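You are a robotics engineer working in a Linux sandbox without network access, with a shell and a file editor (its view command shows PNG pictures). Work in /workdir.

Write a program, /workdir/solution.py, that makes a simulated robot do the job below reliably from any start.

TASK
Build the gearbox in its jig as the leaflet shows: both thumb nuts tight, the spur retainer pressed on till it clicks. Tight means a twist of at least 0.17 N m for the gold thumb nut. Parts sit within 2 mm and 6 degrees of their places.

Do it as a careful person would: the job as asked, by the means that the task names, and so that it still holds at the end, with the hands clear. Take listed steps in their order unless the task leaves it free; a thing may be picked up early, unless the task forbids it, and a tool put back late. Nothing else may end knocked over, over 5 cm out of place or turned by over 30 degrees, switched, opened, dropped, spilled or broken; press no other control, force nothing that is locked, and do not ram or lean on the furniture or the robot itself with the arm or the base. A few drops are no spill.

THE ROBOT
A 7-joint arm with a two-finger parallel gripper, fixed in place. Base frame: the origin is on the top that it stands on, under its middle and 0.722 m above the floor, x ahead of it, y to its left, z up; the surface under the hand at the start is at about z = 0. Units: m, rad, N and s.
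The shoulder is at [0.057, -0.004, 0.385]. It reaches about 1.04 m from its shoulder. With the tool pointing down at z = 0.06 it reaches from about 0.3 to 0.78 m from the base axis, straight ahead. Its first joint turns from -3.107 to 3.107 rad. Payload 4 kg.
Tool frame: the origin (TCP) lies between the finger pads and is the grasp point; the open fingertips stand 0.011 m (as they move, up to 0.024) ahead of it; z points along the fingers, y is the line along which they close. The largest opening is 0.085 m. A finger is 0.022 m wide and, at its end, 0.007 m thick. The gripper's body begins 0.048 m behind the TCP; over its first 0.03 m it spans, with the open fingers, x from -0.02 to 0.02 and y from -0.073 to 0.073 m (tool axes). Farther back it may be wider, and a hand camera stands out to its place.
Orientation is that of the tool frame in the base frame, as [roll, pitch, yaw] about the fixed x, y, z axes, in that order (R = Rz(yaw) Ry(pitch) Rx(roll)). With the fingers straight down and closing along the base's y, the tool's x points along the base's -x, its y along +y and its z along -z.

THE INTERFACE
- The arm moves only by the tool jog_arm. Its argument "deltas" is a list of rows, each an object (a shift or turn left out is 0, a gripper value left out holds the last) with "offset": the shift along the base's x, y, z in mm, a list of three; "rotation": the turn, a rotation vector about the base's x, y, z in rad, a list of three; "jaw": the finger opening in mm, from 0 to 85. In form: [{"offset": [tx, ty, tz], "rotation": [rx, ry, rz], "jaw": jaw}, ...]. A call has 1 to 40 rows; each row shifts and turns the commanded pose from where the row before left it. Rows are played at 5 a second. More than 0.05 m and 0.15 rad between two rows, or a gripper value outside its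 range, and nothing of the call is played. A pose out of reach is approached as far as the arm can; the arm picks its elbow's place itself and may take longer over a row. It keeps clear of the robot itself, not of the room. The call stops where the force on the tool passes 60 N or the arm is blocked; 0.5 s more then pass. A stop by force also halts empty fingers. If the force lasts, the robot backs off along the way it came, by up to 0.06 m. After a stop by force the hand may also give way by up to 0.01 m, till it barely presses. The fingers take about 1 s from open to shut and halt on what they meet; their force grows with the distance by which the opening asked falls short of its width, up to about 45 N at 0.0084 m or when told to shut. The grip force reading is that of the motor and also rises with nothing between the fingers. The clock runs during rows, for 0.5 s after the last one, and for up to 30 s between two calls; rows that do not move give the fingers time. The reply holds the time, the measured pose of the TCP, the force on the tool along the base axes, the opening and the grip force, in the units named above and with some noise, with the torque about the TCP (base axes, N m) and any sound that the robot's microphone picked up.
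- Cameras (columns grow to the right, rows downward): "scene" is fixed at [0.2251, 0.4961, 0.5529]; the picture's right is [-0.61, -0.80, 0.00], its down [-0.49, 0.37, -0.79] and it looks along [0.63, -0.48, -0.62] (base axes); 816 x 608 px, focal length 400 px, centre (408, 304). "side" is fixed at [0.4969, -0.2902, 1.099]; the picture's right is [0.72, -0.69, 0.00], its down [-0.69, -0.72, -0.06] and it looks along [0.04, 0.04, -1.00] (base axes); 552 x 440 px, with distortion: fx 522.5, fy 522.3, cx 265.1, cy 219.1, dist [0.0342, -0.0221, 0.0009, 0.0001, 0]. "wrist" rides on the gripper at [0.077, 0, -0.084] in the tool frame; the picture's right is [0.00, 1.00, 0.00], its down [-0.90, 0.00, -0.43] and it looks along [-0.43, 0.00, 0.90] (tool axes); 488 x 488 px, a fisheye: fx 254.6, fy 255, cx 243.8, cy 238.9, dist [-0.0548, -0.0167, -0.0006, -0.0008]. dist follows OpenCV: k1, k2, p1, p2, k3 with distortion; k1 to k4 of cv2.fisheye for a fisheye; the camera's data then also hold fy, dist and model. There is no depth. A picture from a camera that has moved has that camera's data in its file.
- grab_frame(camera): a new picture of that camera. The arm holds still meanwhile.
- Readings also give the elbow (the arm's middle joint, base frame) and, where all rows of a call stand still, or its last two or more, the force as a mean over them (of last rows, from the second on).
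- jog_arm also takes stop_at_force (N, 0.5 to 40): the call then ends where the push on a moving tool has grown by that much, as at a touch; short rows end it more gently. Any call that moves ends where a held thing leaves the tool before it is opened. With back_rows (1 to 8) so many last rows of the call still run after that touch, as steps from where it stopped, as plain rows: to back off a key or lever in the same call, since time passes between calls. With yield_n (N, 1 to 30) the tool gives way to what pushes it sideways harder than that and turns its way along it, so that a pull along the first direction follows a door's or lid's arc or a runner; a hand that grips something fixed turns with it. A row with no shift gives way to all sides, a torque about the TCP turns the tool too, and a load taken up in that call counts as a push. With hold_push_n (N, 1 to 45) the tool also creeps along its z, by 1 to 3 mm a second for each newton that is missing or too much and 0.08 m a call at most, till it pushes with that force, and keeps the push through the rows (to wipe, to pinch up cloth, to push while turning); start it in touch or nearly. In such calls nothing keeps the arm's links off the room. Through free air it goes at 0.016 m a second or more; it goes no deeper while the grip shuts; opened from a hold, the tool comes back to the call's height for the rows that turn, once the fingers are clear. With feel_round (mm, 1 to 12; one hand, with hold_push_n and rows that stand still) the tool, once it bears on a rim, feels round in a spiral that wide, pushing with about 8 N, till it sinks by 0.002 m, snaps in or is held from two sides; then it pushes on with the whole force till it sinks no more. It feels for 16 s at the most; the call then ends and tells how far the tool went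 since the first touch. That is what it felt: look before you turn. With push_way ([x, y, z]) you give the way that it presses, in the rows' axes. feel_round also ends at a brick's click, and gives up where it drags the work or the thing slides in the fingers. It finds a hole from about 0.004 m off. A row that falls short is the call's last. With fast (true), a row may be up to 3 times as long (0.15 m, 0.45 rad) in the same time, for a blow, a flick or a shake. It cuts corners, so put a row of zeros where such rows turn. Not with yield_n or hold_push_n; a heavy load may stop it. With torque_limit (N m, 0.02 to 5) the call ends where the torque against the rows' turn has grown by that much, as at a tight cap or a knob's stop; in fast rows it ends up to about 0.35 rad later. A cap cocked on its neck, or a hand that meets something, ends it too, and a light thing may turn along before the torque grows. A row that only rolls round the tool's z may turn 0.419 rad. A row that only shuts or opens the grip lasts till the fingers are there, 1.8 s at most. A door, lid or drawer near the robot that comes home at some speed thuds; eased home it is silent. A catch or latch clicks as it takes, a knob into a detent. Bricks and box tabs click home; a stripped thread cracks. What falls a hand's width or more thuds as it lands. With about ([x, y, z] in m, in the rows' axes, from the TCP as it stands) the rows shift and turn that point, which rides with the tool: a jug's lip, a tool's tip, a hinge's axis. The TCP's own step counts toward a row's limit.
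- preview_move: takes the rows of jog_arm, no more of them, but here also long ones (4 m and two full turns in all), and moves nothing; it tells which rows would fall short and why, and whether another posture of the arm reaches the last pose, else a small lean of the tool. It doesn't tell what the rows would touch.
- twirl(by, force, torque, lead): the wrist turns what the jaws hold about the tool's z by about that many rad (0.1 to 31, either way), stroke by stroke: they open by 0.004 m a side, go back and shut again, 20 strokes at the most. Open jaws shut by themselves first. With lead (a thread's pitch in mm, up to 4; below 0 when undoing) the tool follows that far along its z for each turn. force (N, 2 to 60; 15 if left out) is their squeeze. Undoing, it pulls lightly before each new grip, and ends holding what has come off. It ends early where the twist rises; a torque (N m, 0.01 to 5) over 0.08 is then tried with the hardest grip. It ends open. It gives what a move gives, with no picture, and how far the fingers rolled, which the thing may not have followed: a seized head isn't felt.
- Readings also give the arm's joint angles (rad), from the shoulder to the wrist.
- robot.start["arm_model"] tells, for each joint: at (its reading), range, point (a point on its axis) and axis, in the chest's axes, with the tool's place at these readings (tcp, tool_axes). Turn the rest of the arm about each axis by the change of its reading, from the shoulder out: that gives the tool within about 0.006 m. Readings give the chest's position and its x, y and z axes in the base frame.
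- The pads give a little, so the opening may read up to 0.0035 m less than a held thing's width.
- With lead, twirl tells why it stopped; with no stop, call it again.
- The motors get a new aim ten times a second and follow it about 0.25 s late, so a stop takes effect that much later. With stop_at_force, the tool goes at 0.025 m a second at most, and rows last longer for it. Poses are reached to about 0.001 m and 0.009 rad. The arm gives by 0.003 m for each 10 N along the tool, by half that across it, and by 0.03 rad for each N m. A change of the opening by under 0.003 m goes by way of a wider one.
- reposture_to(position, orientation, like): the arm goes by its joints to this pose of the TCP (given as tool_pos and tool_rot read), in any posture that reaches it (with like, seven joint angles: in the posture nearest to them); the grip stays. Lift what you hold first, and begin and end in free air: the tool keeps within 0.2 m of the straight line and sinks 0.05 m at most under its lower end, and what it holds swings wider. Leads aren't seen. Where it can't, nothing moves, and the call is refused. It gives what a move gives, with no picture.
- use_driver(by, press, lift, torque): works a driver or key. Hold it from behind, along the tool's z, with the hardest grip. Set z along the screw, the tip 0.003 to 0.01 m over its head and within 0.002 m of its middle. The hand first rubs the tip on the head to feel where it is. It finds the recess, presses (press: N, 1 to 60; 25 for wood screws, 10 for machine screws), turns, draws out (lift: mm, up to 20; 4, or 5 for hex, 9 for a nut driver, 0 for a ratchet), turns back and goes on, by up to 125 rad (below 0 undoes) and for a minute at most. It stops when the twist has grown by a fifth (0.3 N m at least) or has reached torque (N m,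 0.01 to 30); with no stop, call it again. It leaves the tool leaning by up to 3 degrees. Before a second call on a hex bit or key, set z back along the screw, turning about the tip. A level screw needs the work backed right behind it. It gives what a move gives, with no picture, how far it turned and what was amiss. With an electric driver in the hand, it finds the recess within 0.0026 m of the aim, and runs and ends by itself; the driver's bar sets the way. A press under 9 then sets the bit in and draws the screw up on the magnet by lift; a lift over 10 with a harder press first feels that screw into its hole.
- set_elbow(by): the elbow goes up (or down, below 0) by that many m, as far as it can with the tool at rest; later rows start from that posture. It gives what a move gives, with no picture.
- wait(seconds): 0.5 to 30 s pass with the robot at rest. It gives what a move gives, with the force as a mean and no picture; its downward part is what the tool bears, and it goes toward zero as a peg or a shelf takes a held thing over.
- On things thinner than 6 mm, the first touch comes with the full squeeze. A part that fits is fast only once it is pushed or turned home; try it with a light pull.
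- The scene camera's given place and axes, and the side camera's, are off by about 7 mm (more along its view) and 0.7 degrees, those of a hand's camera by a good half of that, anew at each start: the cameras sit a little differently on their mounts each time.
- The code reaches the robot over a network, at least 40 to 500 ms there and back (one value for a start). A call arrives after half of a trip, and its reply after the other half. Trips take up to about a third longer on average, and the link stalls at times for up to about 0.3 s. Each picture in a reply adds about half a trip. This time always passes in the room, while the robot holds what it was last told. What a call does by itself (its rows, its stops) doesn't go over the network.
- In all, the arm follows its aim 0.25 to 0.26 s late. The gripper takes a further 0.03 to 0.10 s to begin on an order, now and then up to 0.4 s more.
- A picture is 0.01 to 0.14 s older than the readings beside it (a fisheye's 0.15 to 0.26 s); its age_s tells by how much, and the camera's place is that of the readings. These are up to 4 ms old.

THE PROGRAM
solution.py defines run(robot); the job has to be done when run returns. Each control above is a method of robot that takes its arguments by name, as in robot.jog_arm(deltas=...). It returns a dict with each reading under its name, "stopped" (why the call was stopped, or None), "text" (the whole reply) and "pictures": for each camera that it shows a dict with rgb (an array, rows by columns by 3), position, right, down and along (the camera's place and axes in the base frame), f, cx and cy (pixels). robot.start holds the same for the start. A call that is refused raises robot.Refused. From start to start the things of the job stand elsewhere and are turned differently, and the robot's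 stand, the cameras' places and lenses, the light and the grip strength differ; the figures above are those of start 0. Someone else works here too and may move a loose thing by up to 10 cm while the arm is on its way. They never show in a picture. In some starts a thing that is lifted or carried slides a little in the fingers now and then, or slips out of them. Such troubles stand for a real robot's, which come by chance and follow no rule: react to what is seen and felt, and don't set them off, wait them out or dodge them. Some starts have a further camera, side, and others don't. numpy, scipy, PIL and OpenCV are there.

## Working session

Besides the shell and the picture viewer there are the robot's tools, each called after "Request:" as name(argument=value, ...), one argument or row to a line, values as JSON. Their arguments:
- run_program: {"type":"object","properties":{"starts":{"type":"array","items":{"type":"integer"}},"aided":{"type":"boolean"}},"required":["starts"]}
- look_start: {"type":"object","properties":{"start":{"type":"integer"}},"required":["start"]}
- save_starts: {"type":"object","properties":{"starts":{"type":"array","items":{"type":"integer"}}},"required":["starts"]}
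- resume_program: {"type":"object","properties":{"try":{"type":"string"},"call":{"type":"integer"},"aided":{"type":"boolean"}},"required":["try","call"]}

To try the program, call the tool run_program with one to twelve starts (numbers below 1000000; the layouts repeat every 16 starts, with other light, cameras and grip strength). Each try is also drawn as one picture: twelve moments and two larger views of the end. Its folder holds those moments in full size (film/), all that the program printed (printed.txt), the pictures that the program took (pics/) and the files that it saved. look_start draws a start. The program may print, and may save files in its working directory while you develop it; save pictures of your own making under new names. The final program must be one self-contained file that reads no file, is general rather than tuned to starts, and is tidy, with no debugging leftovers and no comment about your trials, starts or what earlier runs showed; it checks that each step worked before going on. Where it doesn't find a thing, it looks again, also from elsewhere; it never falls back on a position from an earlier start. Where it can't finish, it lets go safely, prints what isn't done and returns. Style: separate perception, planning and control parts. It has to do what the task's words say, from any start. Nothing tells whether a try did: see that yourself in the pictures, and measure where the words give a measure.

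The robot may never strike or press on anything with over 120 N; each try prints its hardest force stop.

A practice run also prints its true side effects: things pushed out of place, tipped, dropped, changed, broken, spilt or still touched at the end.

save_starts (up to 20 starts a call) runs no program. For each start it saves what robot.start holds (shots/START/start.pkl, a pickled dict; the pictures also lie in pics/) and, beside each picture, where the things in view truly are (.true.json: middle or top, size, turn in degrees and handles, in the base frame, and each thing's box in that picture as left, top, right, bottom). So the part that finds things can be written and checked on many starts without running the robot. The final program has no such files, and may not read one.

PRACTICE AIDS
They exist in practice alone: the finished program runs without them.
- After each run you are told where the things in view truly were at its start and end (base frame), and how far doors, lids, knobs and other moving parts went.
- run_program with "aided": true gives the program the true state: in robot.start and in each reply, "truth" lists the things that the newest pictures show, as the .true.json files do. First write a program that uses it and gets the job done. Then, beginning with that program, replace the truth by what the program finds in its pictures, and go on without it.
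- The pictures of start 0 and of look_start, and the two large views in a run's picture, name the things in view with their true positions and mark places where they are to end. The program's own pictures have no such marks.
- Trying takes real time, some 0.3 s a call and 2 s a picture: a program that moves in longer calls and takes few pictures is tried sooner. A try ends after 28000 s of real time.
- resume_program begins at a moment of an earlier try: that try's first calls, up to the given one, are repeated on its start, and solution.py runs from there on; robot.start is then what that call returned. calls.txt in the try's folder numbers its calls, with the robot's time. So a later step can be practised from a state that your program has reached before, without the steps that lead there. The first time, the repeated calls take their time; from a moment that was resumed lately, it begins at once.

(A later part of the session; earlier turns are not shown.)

Request:
run_program(
  starts=[96,97,98,99,100,101,102,103,104,105,106,107],
  aided=true,
)

```text
start 96: the program ran to its end; ended at 1761 s after 661 calls; force stops 0; side effects: none; picture: runs/025_start96/film.png
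truly, at the start (base frame, m): gearbox case middle [0.661, -0.125, 0.026], turned -28.0 degrees; small red bearing middle [0.529, -0.005, 0.004], turned -92.0 degrees; large blue bearing middle [0.34, -0.088, 0.004], turned 179.0 degrees; small red bearing middle [0.347, -0.026, 0.004], turned -150.0 degrees; large blue bearing middle [0.495, -0.24, 0.004], turned 83.0 degrees; idler pin middle [0.583, -0.036, 0.011], turned -126.0 degrees; top shaft middle [0.72, -0.465, 0.031], turned -32.0 degrees; differential gear middle [0.716, -0.358, 0.021], turned -55.0 degrees; idler gear middle [0.617, -0.43, 0.006], turned 4.0 degrees; gearbox cover middle [0.447, 0.082, 0.016], turned -50.0 degrees; slipper plate middle [0.591, -0.317, 0.004], turned -59.0 degrees; yellow spur gear middle [0.749, -0.269, 0.004], turned 108.0 degrees; gold thumb nut middle [0.553, -0.442, 0.006], turned -175.0 degrees; gold thumb nut middle [0.991, -0.21, 0.006], turned 83.0 degrees; spur retainer middle [0.423, -0.093, 0.007], turned -64.0 degrees; gearbox leaflet middle [0.802, 0.038, 0.133], turned -39.0 degrees
truly, at the end (base frame, m): gearbox case middle [0.591, -0.174, 0.038], turned -45.0 degrees; small red bearing middle [0.567, -0.15, 0.025], turned -97.0 degrees; large blue bearing middle [0.615, -0.198, 0.052], turned 177.0 degrees; small red bearing middle [0.567, -0.15, 0.052], turned -150.0 degrees; large blue bearing middle [0.614, -0.198, 0.025], turned 81.0 degrees; idler pin middle [0.586, -0.169, 0.032], turned -134.0 degrees; top shaft middle [0.567, -0.15, 0.052], turned -32.0 degrees; differential gear middle [0.614, -0.198, 0.042], turned -86.0 degrees; idler gear middle [0.586, -0.169, 0.035], turned -46.0 degrees; gearbox cover middle [0.591, -0.174, 0.036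], turned -46.0 degrees; slipper plate middle [0.567, -0.15, 0.06], turned -35.0 degrees; yellow spur gear middle [0.567, -0.15, 0.068], turned 103.0 degrees; gold thumb nut middle [0.645, -0.229, 0.054], turned 142.0 degrees; gold thumb nut middle [0.537, -0.119, 0.054], turned 38.0 degrees; spur retainer middle [0.567, -0.15, 0.079], turned -65.0 degrees; gearbox leaflet middle [0.802, 0.038, 0.133], turned -39.0 degrees
gold thumb nut: it did not come tight
The gearbox is built.

start 97: the program ran to its end; ended at 1381 s after 650 calls; force stops 0; side effects: none; picture: runs/025_start97/film.png
truly, at the start (base frame, m): gearbox case middle [0.142, 0.614, 0.026], turned 45.0 degrees; small red bearing middle [0.221, 0.328, 0.004], turned 161.0 degrees; large blue bearing middle [0.171, 0.287, 0.004], turned -69.0 degrees; small red bearing middle [0.05, 0.271, 0.004], turned 104.0 degrees; large blue bearing middle [0.039, 0.393, 0.004], turned 73.0 degrees; idler pin middle [0.141, 0.494, 0.011], turned 146.0 degrees; top shaft middle [0.136, 0.393, 0.031], turned 98.0 degrees; differential gear middle [0.386, 0.666, 0.021], turned -54.0 degrees; idler gear middle [0.25, 0.398, 0.006], turned 52.0 degrees; gearbox cover middle [0.268, 0.242, 0.016], turned -121.0 degrees; slipper plate middle [0.421, 0.542, 0.004], turned 136.0 degrees; yellow spur gear middle [0.417, 0.74, 0.004], turned -41.0 degrees; gold thumb nut middle [0.481, 0.472, 0.006], turned -71.0 degrees; gold thumb nut middle [0.309, 0.655, 0.006], turned -98.0 degrees; spur retainer middle [-0.017, 0.254, 0.007], turned -76.0 degrees
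truly, at the end (base frame, m): gearbox case middle [0.245, 0.521, 0.038], turned 44.0 degrees; small red bearing middle [0.221, 0.497, 0.025], turned 134.0 degrees; large blue bearing middle [0.268, 0.544, 0.052], turned -97.0 degrees; small red bearing middle [0.221, 0.497, 0.052], turned 104.0 degrees; large blue bearing middle [0.268, 0.544, 0.025], turned 70.0 degrees; idler pin middle [0.24, 0.516, 0.032], turned 146.0 degrees; top shaft middle [0.221, 0.497, 0.052], turned 104.0 degrees; differential gear middle [0.269, 0.544, 0.042], turned -89.0 degrees; idler gear middle [0.24, 0.516, 0.035], turned -2.0 degrees; gearbox cover middle [0.245, 0.521, 0.036], turned 44.0 degrees; slipper plate middle [0.221, 0.496, 0.06], turned 133.0 degrees; yellow spur gear middle [0.221, 0.497, 0.068], turned -32.0 degrees; gold thumb nut middle [0.19, 0.467, 0.054], turned -81.0 degrees; gold thumb nut middle [0.3, 0.575, 0.054], turned -126.0 degrees; spur retainer middle [0.221, 0.497, 0.079], turned -101.0 degrees; gearbox leaflet middle [0.054, 0.765, 0.133], turned 48.0 degrees
spur retainer: it did not go into its place
The gearbox is built.

start 98: the program ran to its end; ended at 1746 s after 749 calls; force stops 0; side effects: none; picture: runs/025_start98/film.png
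truly, at the start (base frame, m): gearbox case middle [0.65, -0.198, 0.026], turned -24.0 degrees; small red bearing middle [0.395, -0.243, 0.004], turned 91.0 degrees; large blue bearing middle [0.299, -0.196, 0.004], turned -94.0 degrees; small red bearing middle [0.309, -0.395, 0.004], turned -169.0 degrees; large blue bearing middle [0.424, -0.192, 0.004], turned 33.0 degrees; idler pin middle [0.719, -0.294, 0.011], turned 115.0 degrees; top shaft middle [0.634, -0.52, 0.031], turned 56.0 degrees; differential gear middle [0.801, -0.468, 0.021], turned 52.0 degrees; idler gear middle [0.623, -0.456, 0.006], turned 59.0 degrees; gearbox cover middle [0.472, -0.047, 0.016], turned 148.0 degrees; slipper plate middle [0.849, -0.533, 0.004], turned 36.0 degrees; yellow spur gear middle [0.525, -0.488, 0.004], turned 135.0 degrees; gold thumb nut middle [0.498, -0.336, 0.006], turned -115.0 degrees; gold thumb nut middle [0.725, -0.34, 0.006], turned 11.0 degrees; spur retainer middle [0.433, -0.368, 0.007], turned -147.0 degrees; new rotor middle [0.318, 0.057, 0.057], turned -45.0 degrees
truly, at the end (base frame, m): gearbox case middle [0.591, -0.316, 0.038], turned -46.0 degrees; small red bearing middle [0.567, -0.291, 0.025], turned 44.0 degrees; large blue bearing middle [0.614, -0.339, 0.052], turned -118.0 degrees; small red bearing middle [0.567, -0.291, 0.052], turned -166.0 degrees; large blue bearing middle [0.614, -0.339, 0.025], turned 11.0 degrees; top shaft middle [0.567, -0.291, 0.052], turned 62.0 degrees; differential gear middle [0.614, -0.339, 0.042], turned 58.0 degrees; idler gear middle [0.587, -0.311, 0.035], turned -23.0 degrees; gearbox cover middle [0.591, -0.316, 0.036], turned -46.0 degrees; slipper plate middle [0.567, -0.291, 0.06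], turned -136.0 degrees; yellow spur gear middle [0.567, -0.291, 0.068], turned 134.0 degrees; gold thumb nut middle [0.645, -0.371, 0.054], turned 150.0 degrees; gold thumb nut middle [0.537, -0.261, 0.054], turned -48.0 degrees; spur retainer middle [0.567, -0.291, 0.079], turned -141.0 degrees; gearbox leaflet middle [0.843, -0.121, 0.133], turned -44.0 degrees
gearbox cover: it slipped out of the fingers
gearbox cover: it slipped out of the fingers
The gearbox is built.

start 99: the program ran to its end; ended at 1390 s after 648 calls; force stops 0; side effects: none; picture: runs/025_start99/film.png
truly, at the start (base frame, m): gearbox case middle [0.079, -0.648, 0.026], turned -153.0 degrees; small red bearing middle [0.329, -0.36, 0.004], turned -104.0 degrees; large blue bearing middle [0.12, -0.362, 0.004], turned 42.0 degrees; small red bearing middle [0.339, -0.434, 0.004], turned 130.0 degrees; large blue bearing middle [0.256, -0.714, 0.004], turned -133.0 degrees; idler pin middle [0.351, -0.537, 0.011], turned -83.0 degrees; top shaft middle [0.274, -0.839, 0.031], turned -75.0 degrees; differential gear middle [0.311, -0.595, 0.021], turned -104.0 degrees; idler gear middle [0.312, -0.692, 0.006], turned 27.0 degrees; gearbox cover middle [0.26, -0.263, 0.016], turned -172.0 degrees; slipper plate middle [0.062, -0.43, 0.004], turned -96.0 degrees; yellow spur gear middle [0.176, -0.791, 0.004], turned -14.0 degrees; gold thumb nut middle [0.199, -0.695, 0.006], turned -108.0 degrees; gold thumb nut middle [0.156, -0.491, 0.006], turned 20.0 degrees; spur retainer middle [0.096, -0.307, 0.007], turned -95.0 degrees
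truly, at the end (base frame, m): gearbox case middle [0.244, -0.542, 0.038], turned -90.0 degrees; small red bearing middle [0.245, -0.508, 0.052], turned -93.0 degrees; large blue bearing middle [0.244, -0.575, 0.052], turned 15.0 degrees; small red bearing middle [0.245, -0.508, 0.025], turned 119.0 degrees; large blue bearing middle [0.244, -0.575, 0.025], turned -127.0 degrees; idler pin middle [0.245, -0.535, 0.032], turned -84.0 degrees; top shaft middle [0.245, -0.508, 0.052], turned -57.0 degrees; differential gear middle [0.244, -0.575, 0.042], turned -99.0 degrees; idler gear middle [0.245, -0.535, 0.035], turned 118.0 degrees; gearbox cover middle [0.244, -0.542, 0.036], turned -90.0 degrees; slipper plate middle [0.245, -0.508, 0.06], turned -135.0 degrees; yellow spur gear middle [0.245, -0.508, 0.068], turned 20.0 degrees; gold thumb nut middle [0.245, -0.465, 0.054], turned -123.0 degrees; gold thumb nut middle [0.244, -0.619, 0.054], turned -21.0 degrees; spur retainer middle [0.245, -0.508, 0.079], turned -90.0 degrees; gearbox leaflet middle [0.527, -0.661, 0.133], turned -83.0 degrees
The gearbox is built.

start 100: the program ran to its end; ended at 1385 s after 637 calls; force stops 0; side effects: none; picture: runs/025_start100/film.png
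truly, at the start (base frame, m): gearbox case middle [0.561, 0.056, 0.026], turned -36.0 degrees; small red bearing middle [0.351, 0.067, 0.004], turned -34.0 degrees; large blue bearing middle [0.637, -0.04, 0.004], turned -27.0 degrees; small red bearing middle [0.493, -0.193, 0.004], turned 66.0 degrees; large blue bearing middle [0.365, -0.195, 0.004], turned 106.0 degrees; idler pin middle [0.85, -0.145, 0.011], turned -158.0 degrees; top shaft middle [0.427, -0.163, 0.031], turned -137.0 degrees; differential gear middle [0.65, -0.059, 0.021], turned 43.0 degrees; idler gear middle [0.705, -0.337, 0.006], turned -17.0 degrees; gearbox cover middle [0.392, 0.191, 0.016], turned 97.0 degrees; slipper plate middle [0.407, -0.011, 0.004], turned 11.0 degrees; yellow spur gear middle [0.541, -0.326, 0.004], turned 85.0 degrees; gold thumb nut middle [0.744, -0.262, 0.006], turned -178.0 degrees; gold thumb nut middle [0.674, -0.222, 0.006], turned 110.0 degrees; spur retainer middle [0.222, -0.162, 0.007], turned 120.0 degrees; gearbox leaflet middle [0.761, 0.104, 0.133], turned -48.0 degrees
truly, at the end (base frame, m): gearbox case middle [0.521, -0.104, 0.038], turned -44.0 degrees; small red bearing middle [0.497, -0.08, 0.052], turned -22.0 degrees; large blue bearing middle [0.545, -0.126, 0.052], turned -7.0 degrees; small red bearing middle [0.497, -0.08, 0.025], turned 105.0 degrees; large blue bearing middle [0.545, -0.127, 0.025], turned 119.0 degrees; idler pin middle [0.516, -0.099, 0.032], turned 169.0 degrees; top shaft middle [0.497, -0.08, 0.052], turned -132.0 degrees; differential gear middle [0.545, -0.126, 0.042], turned 7.0 degrees; idler gear middle [0.516, -0.099, 0.035], turned -30.0 degrees; gearbox cover middle [0.521, -0.104, 0.036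], turned -44.0 degrees; slipper plate middle [0.497, -0.081, 0.06], turned 15.0 degrees; yellow spur gear middle [0.497, -0.081, 0.068], turned 49.0 degrees; gold thumb nut middle [0.466, -0.05, 0.054], turned 149.0 degrees; gold thumb nut middle [0.576, -0.157, 0.054], turned 56.0 degrees; spur retainer middle [0.497, -0.08, 0.079], turned 115.0 degrees; gearbox leaflet middle [0.761, 0.104, 0.133], turned -48.0 degrees
The gearbox is built.

start 101: the program ran to its end; ended at 1358 s after 622 calls; force stops 0; side effects: none; picture: runs/025_start101/film.png
truly, at the start (base frame, m): gearbox case middle [0.724, -0.12, 0.026], turned -41.0 degrees; small red bearing middle [0.342, -0.196, 0.004], turned -129.0 degrees; large blue bearing middle [0.52, 0.117, 0.004], turned -146.0 degrees; small red bearing middle [0.54, -0.258, 0.004], turned -40.0 degrees; large blue bearing middle [0.372, -0.327, 0.004], turned -112.0 degrees; top shaft middle [0.509, -0.315, 0.031], turned 123.0 degrees; differential gear middle [0.799, -0.28, 0.021], turned -72.0 degrees; idler gear middle [0.58, -0.44, 0.006], turned 119.0 degrees; gearbox cover middle [0.455, -0.01, 0.016], turned 108.0 degrees; slipper plate middle [0.789, -0.553, 0.004], turned 102.0 degrees; yellow spur gear middle [0.745, -0.424, 0.004], turned -16.0 degrees; gold thumb nut middle [0.683, -0.532, 0.006], turned -121.0 degrees; gold thumb nut middle [0.573, -0.366, 0.006], turned 90.0 degrees; spur retainer middle [0.455, -0.28, 0.007], turned 150.0 degrees
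truly, at the end (base frame, m): gearbox case middle [0.627, -0.209, 0.038], turned -44.0 degrees; small red bearing middle [0.603, -0.185, 0.052], turned -112.0 degrees; large blue bearing middle [0.651, -0.232, 0.052], turned -144.0 degrees; small red bearing middle [0.603, -0.185, 0.025], turned -58.0 degrees; large blue bearing middle [0.651, -0.232, 0.025], turned -117.0 degrees; top shaft middle [0.603, -0.185, 0.052], turned 120.0 degrees; differential gear middle [0.651, -0.232, 0.042], turned -71.0 degrees; idler gear middle [0.622, -0.204, 0.035], turned 71.0 degrees; gearbox cover middle [0.627, -0.209, 0.036], turned -44.0 degrees; slipper plate middle [0.603, -0.185, 0.06], turned 111.0 degrees; yellow spur gear middle [0.603, -0.185, 0.068], turned -13.0 degrees; gold thumb nut middle [0.572, -0.155, 0.054], turned -122.0 degrees; gold thumb nut middle [0.682, -0.263, 0.054], turned 34.0 degrees; spur retainer middle [0.603, -0.185, 0.079], turned 147.0 degrees; gearbox leaflet middle [0.889, -0.072, 0.133], turned -44.0 degrees
The gearbox is built.

start 102: the program ran to its end; ended at 1564 s after 681 calls; force stops 0; side effects: none; picture: runs/025_start102/film.png
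truly, at the start (base frame, m): gearbox case middle [0.332, -0.467, 0.026], turned -87.0 degrees; small red bearing middle [-0.028, -0.384, 0.004], turned 115.0 degrees; large blue bearing middle [0.276, -0.274, 0.004], turned -149.0 degrees; small red bearing middle [0.266, -0.41, 0.004], turned -175.0 degrees; large blue bearing middle [-0.002, -0.315, 0.004], turned 174.0 degrees; idler pin middle [0.177, -0.843, 0.011], turned -134.0 degrees; top shaft middle [0.262, -0.521, 0.031], turned 139.0 degrees; differential gear middle [0.417, -0.764, 0.021], turned -92.0 degrees; idler gear middle [0.243, -0.782, 0.006], turned -93.0 degrees; gearbox cover middle [0.184, -0.263, 0.016], turned 109.0 degrees; slipper plate middle [0.127, -0.777, 0.004], turned 63.0 degrees; yellow spur gear middle [-0.003, -0.515, 0.004], turned 41.0 degrees; gold thumb nut middle [0.095, -0.517, 0.006], turned 61.0 degrees; gold thumb nut middle [0.179, -0.675, 0.006], turned 158.0 degrees; spur retainer middle [0.048, -0.403, 0.007], turned 156.0 degrees; gearbox leaflet middle [0.492, -0.496, 0.133], turned -90.0 degrees
truly, at the end (base frame, m): gearbox case middle [0.195, -0.491, 0.038], turned -91.0 degrees; small red bearing middle [0.195, -0.457, 0.052], turned 120.0 degrees; large blue bearing middle [0.194, -0.524, 0.025], turned 141.0 degrees; small red bearing middle [0.195, -0.457, 0.025], turned -105.0 degrees; large blue bearing middle [0.194, -0.524, 0.052], turned 151.0 degrees; idler pin middle [0.195, -0.484, 0.032], turned -138.0 degrees; top shaft middle [0.195, -0.457, 0.052], turned 135.0 degrees; differential gear middle [0.194, -0.524, 0.042], turned -122.0 degrees; idler gear middle [0.195, -0.484, 0.035], turned -91.0 degrees; gearbox cover middle [0.194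, -0.491, 0.036], turned -91.0 degrees; slipper plate middle [0.195, -0.457, 0.06], turned 67.0 degrees; yellow spur gear middle [0.195, -0.457, 0.068], turned 47.0 degrees; gold thumb nut middle [0.194, -0.568, 0.054], turned 74.0 degrees; gold thumb nut middle [0.196, -0.414, 0.054], turned 129.0 degrees; spur retainer middle [0.195, -0.457, 0.079], turned 153.0 degrees; gearbox leaflet middle [0.492, -0.496, 0.133], turned -90.0 degrees
large blue bearing: it slipped out of the fingers
The gearbox is built.

start 103: the program ran to its end; ended at 1413 s after 628 calls; force stops 0; side effects: none; picture: runs/025_start103/film.png
truly, at the start (base frame, m): gearbox case middle [0.493, 0.397, 0.026], turned -18.0 degrees; small red bearing middle [0.372, 0.182, 0.004], turned 116.0 degrees; large blue bearing middle [0.472, 0.216, 0.004], turned 136.0 degrees; small red bearing middle [0.152, 0.302, 0.004], turned 105.0 degrees; large blue bearing middle [0.222, 0.303, 0.004], turned -149.0 degrees; idler pin middle [0.324, 0.399, 0.011], turned -125.0 degrees; top shaft middle [0.771, 0.208, 0.031], turned 30.0 degrees; differential gear middle [0.681, 0.094, 0.021], turned 63.0 degrees; idler gear middle [0.626, 0.349, 0.006], turned -80.0 degrees; gearbox cover middle [0.249, 0.466, 0.016], turned 2.0 degrees; slipper plate middle [0.655, 0.232, 0.004], turned 33.0 degrees; yellow spur gear middle [0.784, 0.389, 0.004], turned 37.0 degrees; gold thumb nut middle [0.563, 0.152, 0.006], turned -67.0 degrees; gold thumb nut middle [0.707, 0.34, 0.006], turned 95.0 degrees; spur retainer middle [0.292, 0.124, 0.007], turned 158.0 degrees
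truly, at the end (base frame, m): gearbox case middle [0.442, 0.296, 0.038], turned 0.0 degrees; small red bearing middle [0.407, 0.296, 0.025], turned 125.0 degrees; large blue bearing middle [0.475, 0.296, 0.025], turned 153.0 degrees; small red bearing middle [0.407, 0.296, 0.052], turned 115.0 degrees; large blue bearing middle [0.475, 0.296, 0.052], turned -145.0 degrees; idler pin middle [0.435, 0.296, 0.032], turned -124.0 degrees; top shaft middle [0.407, 0.296, 0.052], turned 35.0 degrees; differential gear middle [0.475, 0.296, 0.042], turned 90.0 degrees; idler gear middle [0.435, 0.296, 0.035], turned -45.0 degrees; gearbox cover middle [0.442, 0.296, 0.036], turned 0.0 degrees; slipper plate middle [0.407, 0.296, 0.06], turned 42.0 degrees; yellow spur gear middle [0.407, 0.296, 0.068], turned 51.0 degrees; gold thumb nut middle [0.519, 0.296, 0.054], turned -115.0 degrees; gold thumb nut middle [0.365, 0.295, 0.054], turned 70.0 degrees; spur retainer middle [0.407, 0.296, 0.079], turned 161.0 degrees; gearbox leaflet middle [0.457, 0.61, 0.133], turned 0.0 degrees
The gearbox is built.

start 104: the program ran to its end; ended at 1550 s after 664 calls; force stops 0; side effects: none; picture: runs/025_start104/film.png
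truly, at the start (base frame, m): gearbox case middle [0.361, 0.323, 0.026], turned 0.0 degrees; small red bearing middle [0.406, 0.045, 0.004], turned 154.0 degrees; large blue bearing middle [0.239, 0.094, 0.004], turned 164.0 degrees; small red bearing middle [0.336, -0.027, 0.004], turned -112.0 degrees; large blue bearing middle [0.272, 0.218, 0.004], turned -109.0 degrees; top shaft middle [0.753, 0.124, 0.031], turned 57.0 degrees; differential gear middle [0.675, 0.033, 0.021], turned -62.0 degrees; idler gear middle [0.463, 0.058, 0.006], turned -72.0 degrees; gearbox cover middle [0.159, 0.318, 0.016], turned 151.0 degrees; slipper plate middle [0.773, 0.407, 0.004], turned 6.0 degrees; yellow spur gear middle [0.691, 0.2, 0.004], turned -38.0 degrees; gold thumb nut middle [0.503, 0.296, 0.006], turned -171.0 degrees; gold thumb nut middle [0.624, 0.225, 0.006], turned 72.0 degrees; spur retainer middle [0.398, 0.097, 0.007], turned -73.0 degrees; gearbox leaflet middle [0.478, 0.483, 0.133], turned -2.0 degrees; new rotor middle [-0.015, 0.265, 0.057], turned 0.0 degrees
truly, at the end (base frame, m): gearbox case middle [0.442, 0.195, 0.038], turned 1.0 degrees; small red bearing middle [0.408, 0.195, 0.025], turned 150.0 degrees; large blue bearing middle [0.475, 0.196, 0.052], turned 173.0 degrees; small red bearing middle [0.408, 0.195, 0.052], turned -120.0 degrees; large blue bearing middle [0.475, 0.196, 0.025], turned -109.0 degrees; top shaft middle [0.408, 0.195, 0.052], turned 59.0 degrees; differential gear middle [0.475, 0.196, 0.042], turned -18.0 degrees; idler gear middle [0.435, 0.195, 0.035], turned -22.0 degrees; gearbox cover middle [0.442, 0.195, 0.036], turned 1.0 degrees; slipper plate middle [0.408, 0.195, 0.06], turned 8.0 degrees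; yellow spur gear middle [0.408, 0.195, 0.068], turned -37.0 degrees; gold thumb nut middle [0.519, 0.196, 0.054], turned 157.0 degrees; gold thumb nut middle [0.365, 0.195, 0.054], turned 40.0 degrees; spur retainer middle [0.408, 0.195, 0.079], turned -82.0 degrees; gearbox leaflet middle [0.478, 0.483, 0.133], turned -2.0 degrees
The gearbox is built.

start 105: the program ran to its end; ended at 1123 s after 610 calls; force stops 0; side effects: none; picture: runs/025_start105/film.png
truly, at the start (base frame, m): gearbox case middle [0.419, 0.238, 0.026], turned 112.0 degrees; small red bearing middle [0.357, 0.465, 0.004], turned -78.0 degrees; large blue bearing middle [0.163, 0.197, 0.004], turned 128.0 degrees; small red bearing middle [0.138, 0.417, 0.004], turned 151.0 degrees; large blue bearing middle [0.18, 0.324, 0.004], turned 105.0 degrees; idler pin middle [0.221, 0.181, 0.011], turned 67.0 degrees; top shaft middle [0.329, -0.019, 0.008], turned 93.0 degrees; differential gear middle [0.299, 0.087, 0.021], turned -3.0 degrees; idler gear middle [0.133, 0.13, 0.006], turned 138.0 degrees; gearbox cover middle [0.381, 0.561, 0.016], turned -27.0 degrees; slipper plate middle [0.225, 0.061, 0.004], turned 40.0 degrees; yellow spur gear middle [0.251, -0.065, 0.004], turned 16.0 degrees; gold thumb nut middle [0.354, 0.085, 0.006], turned -124.0 degrees; gold thumb nut middle [0.176, -0.028, 0.006], turned -144.0 degrees; spur retainer middle [0.192, 0.379, 0.007], turned -108.0 degrees; gearbox leaflet middle [0.609, 0.259, 0.133], turned -88.0 degrees
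truly, at the end (base frame, m): gearbox case middle [0.294, 0.246, 0.043], turned -89.0 degrees; small red bearing middle [0.294, 0.279, 0.028], turned -22.0 degrees; large blue bearing middle [0.163, 0.197, 0.004], turned 128.0 degrees; small red bearing middle [0.138, 0.417, 0.004], turned 151.0 degrees; large blue bearing middle [0.295, 0.212, 0.032], turned -135.0 degrees; idler pin middle [0.294, 0.253, 0.037], turned 66.0 degrees; top shaft middle [0.294, 0.281, 0.055], turned -76.0 degrees; differential gear middle [0.295, 0.213, 0.049], turned -26.0 degrees; idler gear middle [0.294, 0.253, 0.04], turned -172.0 degrees; gearbox cover middle [0.272, 0.524, 0.016], turned -91.0 degrees; slipper plate middle [0.225, 0.061, 0.004], turned 40.0 degrees; yellow spur gear middle [0.251, -0.065, 0.004], turned 16.0 degrees; gold thumb nut middle [0.354, 0.085, 0.006], turned -124.0 degrees; gold thumb nut middle [0.176, -0.028, 0.006], turned -144.0 degrees; spur retainer middle [0.192, 0.379, 0.007], turned -108.0 degrees; gearbox leaflet middle [0.609, 0.259, 0.133], turned -88.0 degrees
large blue bearing: it slipped out of the fingers
large blue bearing: it slipped out of the fingers
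small red bearing: it slipped out of the fingers
top shaft: it slipped out of the fingers
gearbox cover: the gearbox does not look as it should
gearbox cover: the gearbox does not look as it should
gearbox cover: the gearbox does not look as it should
gearbox cover: the gearbox does not look as it should
gearbox cover: the gearbox does not look as it should
gearbox cover: the gearbox does not look as it should
gearbox cover: the gearbox does not look as it should
gearbox cover: the gearbox does not look as it should
gearbox cover: the gearbox does not look as it should
gearbox cover: the gearbox does not look as it should
gearbox cover: the gearbox does not look as it should
gearbox cover: the gearbox does not look as it should
Stopped because the gearbox cover could not be built in. Not built in: gearbox cover, gold thumb nut, gold thumb nut, large blue bearing, small red bearing, slipper plate, yellow spur gear, spur retainer.

start 106: the program ran to its end; ended at 1455 s after 602 calls; force stops 0; side effects: none; picture: runs/025_start106/film.png
truly, at the start (base frame, m): gearbox case middle [0.524, -0.088, 0.026], turned -134.0 degrees; small red bearing middle [0.469, 0.168, 0.004], turned 175.0 degrees; large blue bearing middle [0.586, 0.088, 0.004], turned -158.0 degrees; small red bearing middle [0.282, 0.113, 0.004], turned -178.0 degrees; large blue bearing middle [0.583, 0.244, 0.004], turned -121.0 degrees; top shaft middle [0.259, -0.365, 0.031], turned 48.0 degrees; differential gear middle [0.211, -0.189, 0.021], turned -41.0 degrees; idler gear middle [0.258, -0.017, 0.006], turned 56.0 degrees; gearbox cover middle [0.451, 0.308, 0.016], turned 51.0 degrees; slipper plate middle [0.415, 0.145, 0.004], turned -123.0 degrees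; yellow spur gear middle [0.179, -0.255, 0.004], turned -135.0 degrees; gold thumb nut middle [0.273, -0.12, 0.006], turned -148.0 degrees; gold thumb nut middle [0.472, -0.219, 0.006], turned 39.0 degrees; spur retainer middle [0.482, 0.099, 0.007], turned -145.0 degrees
truly, at the end (base frame, m): gearbox case middle [0.391, -0.025, 0.038], turned -136.0 degrees; small red bearing middle [0.416, -0.001, 0.052], turned 164.0 degrees; large blue bearing middle [0.367, -0.049, 0.025], turned -179.0 degrees; small red bearing middle [0.416, -0.001, 0.025], turned -159.0 degrees; large blue bearing middle [0.367, -0.049, 0.052], turned -134.0 degrees; top shaft middle [0.416, -0.001, 0.052], turned 50.0 degrees; differential gear middle [0.367, -0.049, 0.042], turned -40.0 degrees; idler gear middle [0.396, -0.021, 0.035], turned 107.0 degrees; gearbox cover middle [0.391, -0.025, 0.036], turned -135.0 degrees; slipper plate middle [0.416, -0.001, 0.06], turned -125.0 degrees; yellow spur gear middle [0.416, -0.001, 0.068], turned -139.0 degrees; gold thumb nut middle [0.446, 0.028, 0.054], turned -155.0 degrees; gold thumb nut middle [0.336, -0.079, 0.054], turned 1.0 degrees; spur retainer middle [0.416, -0.001, 0.079], turned -146.0 degrees; gearbox leaflet middle [0.617, -0.256, 0.133], turned -134.0 degrees
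The gearbox is built.

start 107: the program ran to its end; ended at 1549 s after 725 calls; force stops 0; side effects: none; picture: runs/025_start107/film.png
truly, at the start (base frame, m): gearbox case middle [0.686, -0.074, 0.026], turned 144.0 degrees; small red bearing middle [0.42, -0.257, 0.004], turned -83.0 degrees; large blue bearing middle [0.48, -0.049, 0.004], turned -93.0 degrees; small red bearing middle [0.396, -0.187, 0.004], turned 162.0 degrees; large blue bearing middle [0.572, -0.278, 0.004], turned 88.0 degrees; idler pin middle [0.859, -0.385, 0.011], turned 108.0 degrees; top shaft middle [0.534, -0.316, 0.031], turned -5.0 degrees; differential gear middle [0.719, -0.308, 0.021], turned 49.0 degrees; idler gear middle [0.893, -0.411, 0.006], turned -46.0 degrees; gearbox cover middle [0.537, 0.077, 0.016], turned -61.0 degrees; slipper plate middle [0.822, -0.461, 0.004], turned 163.0 degrees; yellow spur gear middle [0.794, -0.327, 0.004], turned 124.0 degrees; gold thumb nut middle [0.567, -0.384, 0.006], turned -35.0 degrees; gold thumb nut middle [0.747, -0.437, 0.006], turned 48.0 degrees; spur retainer middle [0.423, -0.029, 0.007], turned -105.0 degrees; new rotor middle [0.354, 0.163, 0.057], turned -45.0 degrees
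truly, at the end (base frame, m): gearbox case middle [0.627, -0.209, 0.038], turned -44.0 degrees; small red bearing middle [0.603, -0.184, 0.025], turned -105.0 degrees; large blue bearing middle [0.651, -0.231, 0.052], turned -86.0 degrees; small red bearing middle [0.603, -0.184, 0.052], turned -161.0 degrees; large blue bearing middle [0.651, -0.232, 0.025], turned 84.0 degrees; idler pin middle [0.622, -0.203, 0.032], turned 116.0 degrees; top shaft middle [0.603, -0.184, 0.052], turned 1.0 degrees; differential gear middle [0.651, -0.231, 0.042], turned 56.0 degrees; idler gear middle [0.622, -0.203, 0.035], turned -39.0 degrees; gearbox cover middle [0.627, -0.208, 0.036], turned -44.0 degrees; slipper plate middle [0.603, -0.184, 0.06], turned 166.0 degrees; yellow spur gear middle [0.603, -0.184, 0.068], turned 120.0 degrees; gold thumb nut middle [0.682, -0.262, 0.054], turned -87.0 degrees; gold thumb nut middle [0.572, -0.155, 0.054], turned 36.0 degrees; spur retainer middle [0.603, -0.184, 0.079], turned -99.0 degrees; gearbox leaflet middle [0.845, 0.023, 0.133], turned -46.0 degrees
gold thumb nut: it slipped out of the fingers
small red bearing: it slipped out of the fingers
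The gearbox is built.
```

```bash
cd /workdir && grep -v through runs/025_start105/log.txt | cut -c1-220 | head -150
```

```text
  93.0 mapped jig [295.1 259.2  12. ] -89.9 bare 0 cpu 7
 136.8  inspect #20 differential gear True guess [299.1  88.   14. ] 0.00 | differential gear s0.48 at [299.3  87.   21. ] tilt 0 ERR [0.3 0.  0. ] ttilt 0
 151.0  inspect #22 top shaft True guess [346.4 -17.6  12.2] 0.00 | top shaft s0.52 at [329.4 -19.1   9.5] tilt 99 ERR [ 0.4 -0.1  1.5] ttilt 99
 162.8  inspect #24 gearbox case True guess [418.7 238.3   4.5] 0.00 | gearbox case s0.54 at [418.8 237.8  25.5] tilt 0 ERR [-0.2 -0.2 -0.5] ttilt 0 dyaw 0.3
 174.1  inspect #26 idler gear True guess [133.5 129.8   6. ] 0.00 | idler gear s0.65 at [133.8 129.4   6. ] tilt 0 ERR [ 0.8 -0.6  0. ] ttilt 0
 189.1  inspect #28 idler pin True guess [221.  181.1  11. ] 0.00 | idler pin s0.57 at [220.8 181.5  10.7] tilt 0 ERR [-0.2  0.5 -0.3] ttilt 0
 189.1 mapped jig [295.1 259.2  12. ] -89.9 bare 290 cpu 84
 189.1 ===== 0 gearbox case call 92 cpu 84
 189.1  plan  direct True w 16 lean 0 tip 10.2 q [ 0.6  0.9  0.   1.9 -0.   0.3 -1.8]
 202.5   refit #29 confirm True gearbox case s0.56 at [419.  237.6  25.5] tilt 0 ERR [ 0.  -0.4 -0.5] ttilt 0 dyaw 0.2
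 213.3   grasp True 16 False 16.1 37.4 F [0.1 0.  0.2]
 224.1   held #30 swing 0 s0.48  [-0.1  0.2  0.5] ttilt 0 dyaw 0.9
 237.1   touch [0.  0.4 3. ] F [-0.7  0.4 -0.9]
 247.8   gearbox #32 True 2 s0.57 play [-0.2  0.2]  ERR [ 0.3  0.4 -0.5] ttilt 0 dyaw 0.0
 247.8   refit #32 check_seated True gearbox case s0.57 at [295.3 259.4  37.5] tilt 0 ERR [ 0.3  0.4 -0.5] ttilt 0 dyaw 0.1
 247.8 ===== 1 large blue bearing call 123 cpu 89
 247.8  plan  direct True w 28 lean 0 tip 3.0 q [ 1.2  0.9  0.   2.2 -0.   0.1 -0.9]
 255.1   refit #33 confirm True large blue bearing s0.49 at [180.8 323.4   4. ] tilt 0 ERR [ 0.8 -0.6  0. ] ttilt 0
 263.5   grasp True 28 False 28.2 37.4 F [0.  0.1 0.3]
 265.1   >> reposture_to stopped: the held thing left the tool F [-1.2, 0.7, -0.4]
 265.1   SLID reposture_to t 267.4 [-25.9 -60.3  45.2] tilt 0 open 0.0
 267.4 !! large blue bearing: it slipped out of the fingers
 280.2  inspect #35 large blue bearing False guess [213.6 302.6   4. ] 0.00 | large blue bearing s0.11 at [202.8 311.   14. ] tilt 90 ERR [11.8 -8.  10. ] ttilt 0
 299.6  inspect #39 large blue bearing True guess [190.8 318.7   4. ] 0.57 | large blue bearing s0.66 at [191.3 318.7   4. ] tilt 0 ERR [ 0.3 -0.3  0. ] ttilt 0
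 307.0   gearbox #41 True 2 s0.57 play [0.5 0.4]  ERR [ 0.5 -0.3 -0.5] ttilt 0 dyaw -0.2
 307.0  plan  direct True w 28 lean 0 tip 3.0 q [ 1.2  0.9  0.   2.2 -0.   0.1 -1.4]
 313.0   refit #42 confirm True large blue bearing s0.54 at [191.3 318.7   4. ] tilt 0 ERR [ 0.3 -0.3  0. ] ttilt 0
 323.5   grasp True 28 False 27.1 36.7 F [0.2 0.1 0.1]
 323.5   SLID jog_arm t 325.0 [  0.2 -11.7  44.4] tilt 180 open 0.1
 325.0 !! large blue bearing: it slipped out of the fingers
 335.2  inspect #44 large blue bearing True guess [191.2 318.7   4. ] 0.00 | large blue bearing s0.67 at [193.7 329.9   4. ] tilt 0 ERR [-0.3 -0.1  0. ] ttilt 180
 343.9   gearbox #46 True 2 s0.54 play [0.1 0.1]  ERR [ 0.2  0.  -0.5] ttilt 0 dyaw -0.2
 343.9  plan  direct True w 28 lean 0 tip 3.0 q [ 1.2  0.9  0.   2.2 -0.   0.1 -1.9]
 351.9   refit #47 confirm True large blue bearing s0.63 at [193.9 330.    4. ] tilt 0 ERR [-0.1  0.   0. ] ttilt 180
 360.9   grasp True 28 False 28.0 36.8 F [-0.2  0.2 -0.2]
 374.2   touch [ 0.  -0.1  3.9] F [ 0.5  0.4 -0.3]
 381.8   gearbox #49 True 2 s0.53 play [0.2 0.3]  ERR [ 0.4 -0.  -0.5] ttilt 0 dyaw 0.1
 381.8   refit #49 check_seated True large blue bearing s0.70 at [295.5 226.3  25. ] tilt 0 ERR [0.5 0.3 0. ] ttilt 180
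 381.8 ===== 2 small red bearing call 210 cpu 103
 381.8  plan  direct True w 22 lean 0 tip 3.0 q [ 1.   1.1  0.   1.5 -0.   0.6 -1.7]
 388.3   refit #50 confirm True small red bearing s0.65 at [357.6 464.8   4. ] tilt 0 ERR [ 0.6 -0.2  0. ] ttilt 0
 396.7   grasp True 22 False 22.1 36.5 F [ 0.1 -0.2  0.3]
 398.2   >> reposture_to stopped: the held thing left the tool F [1.4, -0.2, 0.7]
 398.2   SLID reposture_to t 401.0 [-65.2 -96.  113.7] tilt 180 open 0.0
 401.0 !! small red bearing: it slipped out of the fingers
 412.1  inspect #52 small red bearing True guess [327.3 380.3   4. ] 0.00 | small red bearing s0.67 at [345.  402.1   4. ] tilt 0 ERR [-0.   0.1  0. ] ttilt 180
 422.3   gearbox #54 True 2 s0.52 play [0.3 0.5]  ERR [ 0.6 -0.1 -0.5] ttilt 0 dyaw -0.1
 422.3  plan  direct True w 22 lean 0 tip 3.0 q [ 1.   1.   0.   1.7 -0.   0.5 -2.1]
 430.6   refit #55 confirm True small red bearing s0.65 at [344.8 401.9   4. ] tilt 0 ERR [-0.2 -0.1  0. ] ttilt 180
 443.4   grasp True 22 False 21.2 36.8 F [-0.  -0.   0.1]
 459.5   touch [ 0.1 -0.3  3.9] F [-0.4  0.3  0.4]
 467.9   gearbox #57 True 2 s0.54 play [0.2 0.3]  ERR [ 0.4 -0.1 -0.5] ttilt 0 dyaw -0.1
 467.9   refit #57 check_seated True small red bearing s0.71 at [295.7 292.8  25. ] tilt 0 ERR [-0.3 -0.2  0. ] ttilt 180
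 467.9 ===== 3 idler pin call 268 cpu 110
 467.9  plan  direct True w 8 lean 10 tip 9.5 q [ 0.8  0.9  0.   2.3 -0.5  0.1  0.2]
 478.6   refit #58 confirm True idler pin s0.58 at [221.2 181.1  10.7] tilt 0 ERR [ 0.2  0.1 -0.3] ttilt 0
 492.8   grasp True 8 False 8.0 37.2 F [ 0.1 -0.1  0.5]
 506.8   touch [0.2 0.5 3. ] F [-0.3 -0.5 -0.2]
 515.1   gearbox #60 True 2 s0.50 play [-0.1  0.5]  ERR [ 0.6  0.2 -0.5] ttilt 0 dyaw 0.0
 515.1   refit #60 check_seated True idler pin s0.67 at [295.7 265.8  31.7] tilt 0 ERR [ 0.7 -0.2 -0.3] ttilt 0
 515.1 ===== 4 idler gear call 298 cpu 113
 515.1  plan  direct True w 31 lean 30 tip 2.0 q [ 0.6  1.   0.   2.4 -0.7  0.3  0.4]
 522.5   refit #61 confirm True idler gear s0.70 at [133.8 129.5   6. ] tilt 0 ERR [ 0.8 -0.5  0. ] ttilt 0
 531.0   grasp True 31 False 30.9 37.2 F [0.1 0.  0.4]
 547.3   touch [0.5 0.6 2.9] F [ 0.6 -0.7  1.3]
 556.9   gearbox #63 True 2 s0.50 play [-0.4  0.5]  ERR [ 0.6  0.6 -0.5] ttilt 0 dyaw -0.3
 556.9   refit #63 check_seated True idler gear s0.58 at [296.4 265.9  35. ] tilt 0 ERR [ 0.4 -0.1  0. ] ttilt 0
 556.9 ===== 5 differential gear call 323 cpu 115
 556.9  plan  direct True w 12 lean 10 tip 24.0 q [ 0.3  0.8  0.   2.3 -0.   0.2  0. ]
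 565.2   refit #64 confirm True differential gear s0.54 at [299.9  87.5  21. ] tilt 0 ERR [0.9 0.5 0. ] ttilt 0
 576.1   grasp True 12 False 12.2 37.0 F [0.1 0.1 0.2]
 591.9   touch [-0.4 -0.6  3.1] F [ 0.   0.8 -0.5]
 599.9   gearbox #66 True 2 s0.51 play [-0.   0.4]  ERR [ 0.5  0.2 -0.5] ttilt 0 dyaw -0.0
 599.9   refit #66 check_seated True differential gear s0.53 at [295.4 226.2  42. ] tilt 0 ERR [1.4 0.2 0. ] ttilt 0
 599.9 ===== 6 top shaft call 351 cpu 118
 599.9  plan  direct False w 8 lean 100 tip 29.0 q [-0.1  0.9  0.   2.4 -0.  -0.2  0.1]
 624.2   refit #67 confirm True top shaft s0.55 at [330.7 -19.4   9.5] tilt 99 ERR [ 1.7 -0.4  1.5] ttilt 99
 635.8   grasp True 8 False 7.7 36.8 F [-0.1  0.   0. ]
 637.4   >> reposture_to stopped: the held thing left the tool F [-0.8, 0.6, -0.2]
 637.4   SLID reposture_to t 642.0 [118.3  63.6  56.9] tilt 99 open 0.0
 642.0 !! top shaft: it slipped out of the fingers
 673.3  inspect #70 top shaft False guess [362.5 180.8  14. ] 0.00 | top shaft s0.22 at [348.4 178.6   9.5] tilt 99 ERR [ -69.6 -125.4    0.5] ttilt 99
 716.1  inspect #74 top shaft True guess [434.1 305.5  12.2] 0.38 | top shaft s0.55 at [418.  303.7   9.5] tilt 99 ERR [-0.  -0.3  0.5] ttilt 99
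 725.6   gearbox #76 True 2 s0.48 play [-0.  -0.1]  ERR [-0.   0.2 -0.5] ttilt 0 dyaw -0.3
 725.6  plan  direct False w 8 lean 80 tip 24.9 q [ 0.8  0.9  0.   2.2 -0.2 -0.4 -0.5]
 756.4   refit #77 confirm True top shaft s0.52 at [418.1 304.2   9.5] tilt 99 ERR [0.1 0.2 0.5] ttilt 99
 770.1   grasp True 8 False 7.5 36.8 F [ 0.  -0.1  0. ]
 771.8   SLID reposture_to t 778.2 [0.5 0.1 1.6] tilt 99 open 7.5
 786.9   touch [0.5 0.4 7.7] F [-0.1  1.   1. ]
 797.9  inspect #79 top shaft True guess [319.6 451.5  12.2] 0.00 | top shaft s0.53 at [305.5 458.1   9.5] tilt 99 ERR [ 0.5 -0.9  1.5] ttilt 99
 797.9  plan  direct False w 8 lean 40 tip 35.0 q [ 1.6  1.5  0.   1.   0.8  1.4 -2.6]
 809.4   refit #80 confirm True top shaft s0.65 at [304.5 459.5   9.5] tilt 99 ERR [-0.5  0.5  1.5] ttilt 99
 819.1   grasp True 8 False 8.1 36.1 F [ 0.1 -0.1  0.5]
 829.9   SLID jog_arm t 837.1 [-1.5  0.4  0.1] tilt 0 open 8.1
 837.1   touch [0.1 0.3 7.4] F [-0.6  0.6  1. ]
 851.6  inspect #82 top shaft True guess [319.3 451.4  14. ] 0.00 | top shaft s0.57 at [318.5 451.1  30.8] tilt 0 ERR [ 0.5  0.1 -0.2] ttilt 0
 851.6  plan  direct True w 8 lean 0 tip 35.0 q [ 1.1  1.   0.   1.6 -0.   0.6 -2.1]
 858.5   refit #83 confirm True top shaft s0.62 at [318.3 451.   30.8] tilt 0 ERR [ 0.3 -0.  -0.2] ttilt 0
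 869.9   grasp True 8 False 7.8 36.7 F [-0.2 -0.2 -0.1]
 886.4   touch [0.2 0.1 2.8] F [ 0.3 -1.7  0.4]
 894.9   gearbox #85 True 2 s0.46 play [ 0.2 -0.1]  ERR [ 0.  -0.  -0.5] ttilt 0 dyaw -0.1
 894.9   refit #85 check_seated True top shaft s0.48 at [295.5 293.3  51.8] tilt 0 ERR [ 0.5 -0.7 -0.2] ttilt 0
 894.9 ===== 7 gearbox cover call 479 cpu 188
 894.9  plan  direct True w 59 lean 0 tip 2.0 q [ 1.   1.2  0.   1.  -0.   0.9 -1.5]
 904.4   refit #86 confirm True gearbox cover s0.54 at [381.6 561.   15.5] tilt 0 ERR [ 0.6  0.  -0.5] ttilt 0 dyaw -0.4
 917.5   grasp True 59 False 58.8 36.7 F [-0.1 -0.1 -0.2]
 925.8   held #87 swing 0 s0.35  [ 0.2 -0.2  0.1] ttilt 1 dyaw -0.2
 930.5   SLID jog_arm t 931.6 [-0.5 -0.6  1.7] tilt 3 open 58.8
 932.7   SLID jog_arm t 933.9 [-0.4 -1.   3.2] tilt 7 open 58.8
 935.0   SLID jog_arm t 939.1 [ 1.   0.  -4.9] tilt 0 open 58.8
 939.1   touch [ 0.2 -1.1 45.2] F [1.3 0.3 0.8]
 939.1   >> jog_arm the tool went since the first touch: [0.0012, 0.0004, -0.0097] / stopped in row 10: it sank and bears again, or is held from two sides F [0.4, -0.4, -0.2]
 939.1   SLID jog_arm t 943.5 [ 0.7  0.1 -2.7] tilt 6 open 58.8
 943.5   press 9.0 {'feel_round': 3} [296.7 227.8  74.6] F [-0.1 -0.5  4. ] open 58.8
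 946.2   touch [-0.1  0.3 35.5] F [ 0.3 -1.6 -0.2]
 946.2   >> jog_arm the tool went since the first touch: [0.0029, -0.0019, -0.0011] F [-5.1, -2.7, 6.8]
 946.2   SLID jog_arm t 963.5 [-1.3 -3.1 -1.2] tilt 6 open 58.5
 963.5   press 9.0 {'feel_round': 3} [299.3 226.2  73.7] F [ 0.2 -1.1  6.3] open 58.5
 965.9   touch [-0.3 -0.1 34.8] F [-1.1 -0.6 -2.5]
 975.2   gearbox #89 False 2 s0.24 play [-4.  -1.3]  ERR [-2.2  4.2 -0.5] ttilt 0 dyaw -0.6
 975.2 !! gearbox cover: the gearbox does not look as it should
1001.3  inspect #92 gearbox cover True guess [297.5 257.9  34.5] 0.00 | gearbox cover s0.53 at [300.4 258.   71. ] tilt 6 ERR [ 0.4  0.  -1. ] ttilt 6 dyaw -0.5
1001.3  plan  direct False w 59 lean 10 tip 2.0 q [0.8 0.8 0.  2.2 0.1 0.3 0.6]
1015.8   refit #93 confirm True gearbox cover s0.52 at [300.5 258.8  71. ] tilt 6 ERR [ 0.5  0.8 -1. ] ttilt 6 dyaw -0.6
1024.5   grasp True 59 False 58.8 36.6 F [-1.5  0.8  0.3]
1024.5   SLID jog_arm t 1026.2 [ 3.   0.2 11.1] tilt 14 open 58.8
1027.6   SLID reposture_to t 1030.8 [ 0.3  0.2 -2. ] tilt 18 open 58.8
1032.1   held #94 swing 24 s0.22  [-0.4 -1.3 -3.6] ttilt 18 dyaw 0.3
1032.1   SLID jog_arm t 1040.0 [ -3.1   0.3 -10.3] tilt 0 open 58.8
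1040.0   touch [0.3 0.4 7.4] F [ 0.6 -0.9  0.9]
1052.3  inspect #96 gearbox cover True guess [271.3 523.5  13.5] 0.00 | gearbox cover s0.58 at [272.4 524.3  15.5] tilt 0 ERR [ 0.4  0.3 -0.5] ttilt 0 dyaw 0.2
1065.0   gearbox #98 False 2 s0.26 play [ 2.1 -0. ]  ERR [ 1.1 11.1 -5.5] ttilt 4 dyaw -1.1
1065.0 !! gearbox cover: the gearbox does not look as it should
1070.5   gearbox #100 False 2 s0.26 play [1.9 0. ]  ERR [ 1.1 11.3 -5.5] ttilt 4 dyaw -1.4
1070.5 !! gearbox cover: the gearbox does not look as it should
1076.0   gearbox #102 False 2 s0.26 play [ 2.6 -0.3]  ERR [ 0.8 10.5 -5.5] ttilt 4 dyaw -0.9
1076.0 !! gearbox cover: the gearbox does not look as it should
1081.7   gearbox #104 False 2 s0.25 play [ 2.5 -0.3]  ERR [ 0.8 10.7 -5.5] ttilt 4 dyaw -1.1
1081.7 !! gearbox cover: the gearbox does not look as it should
1087.2   gearbox #106 False 2 s0.25 play [ 2.3 -0.5]  ERR [ 0.6 10.9 -5.5] ttilt 4 dyaw -2.4
1087.2 !! gearbox cover: the gearbox does not look as it should
1093.1   gearbox #108 False 2 s0.26 play [ 2.1 -0.2]  ERR [ 0.9 11.1 -5.5] ttilt 4 dyaw -1.5
1093.1 !! gearbox cover: the gearbox does not look as it should
1098.7   gearbox #110 False 2 s0.26 play [ 1.9 -0.1]  ERR [ 1.  11.3 -5.5] ttilt 4 dyaw -1.4
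1098.7 !! gearbox cover: the gearbox does not look as it should
1104.4   gearbox #112 False 2 s0.26 play [ 2.1 -0.2]  ERR [ 0.9 11.1 -5.5] ttilt 4 dyaw -0.9
1104.4 !! gearbox cover: the gearbox does not look as it should
1110.0   gearbox #114 False 2 s0.26 play [ 2.2 -0.2]  ERR [ 0.9 11.  -5.5] ttilt 4 dyaw -0.9
1110.0 !! gearbox cover: the gearbox does not look as it should
1115.6   gearbox #116 False 2 s0.26 play [ 2.5 -0.2]  ERR [ 0.9 10.6 -5.5] ttilt 4 dyaw -0.9
```

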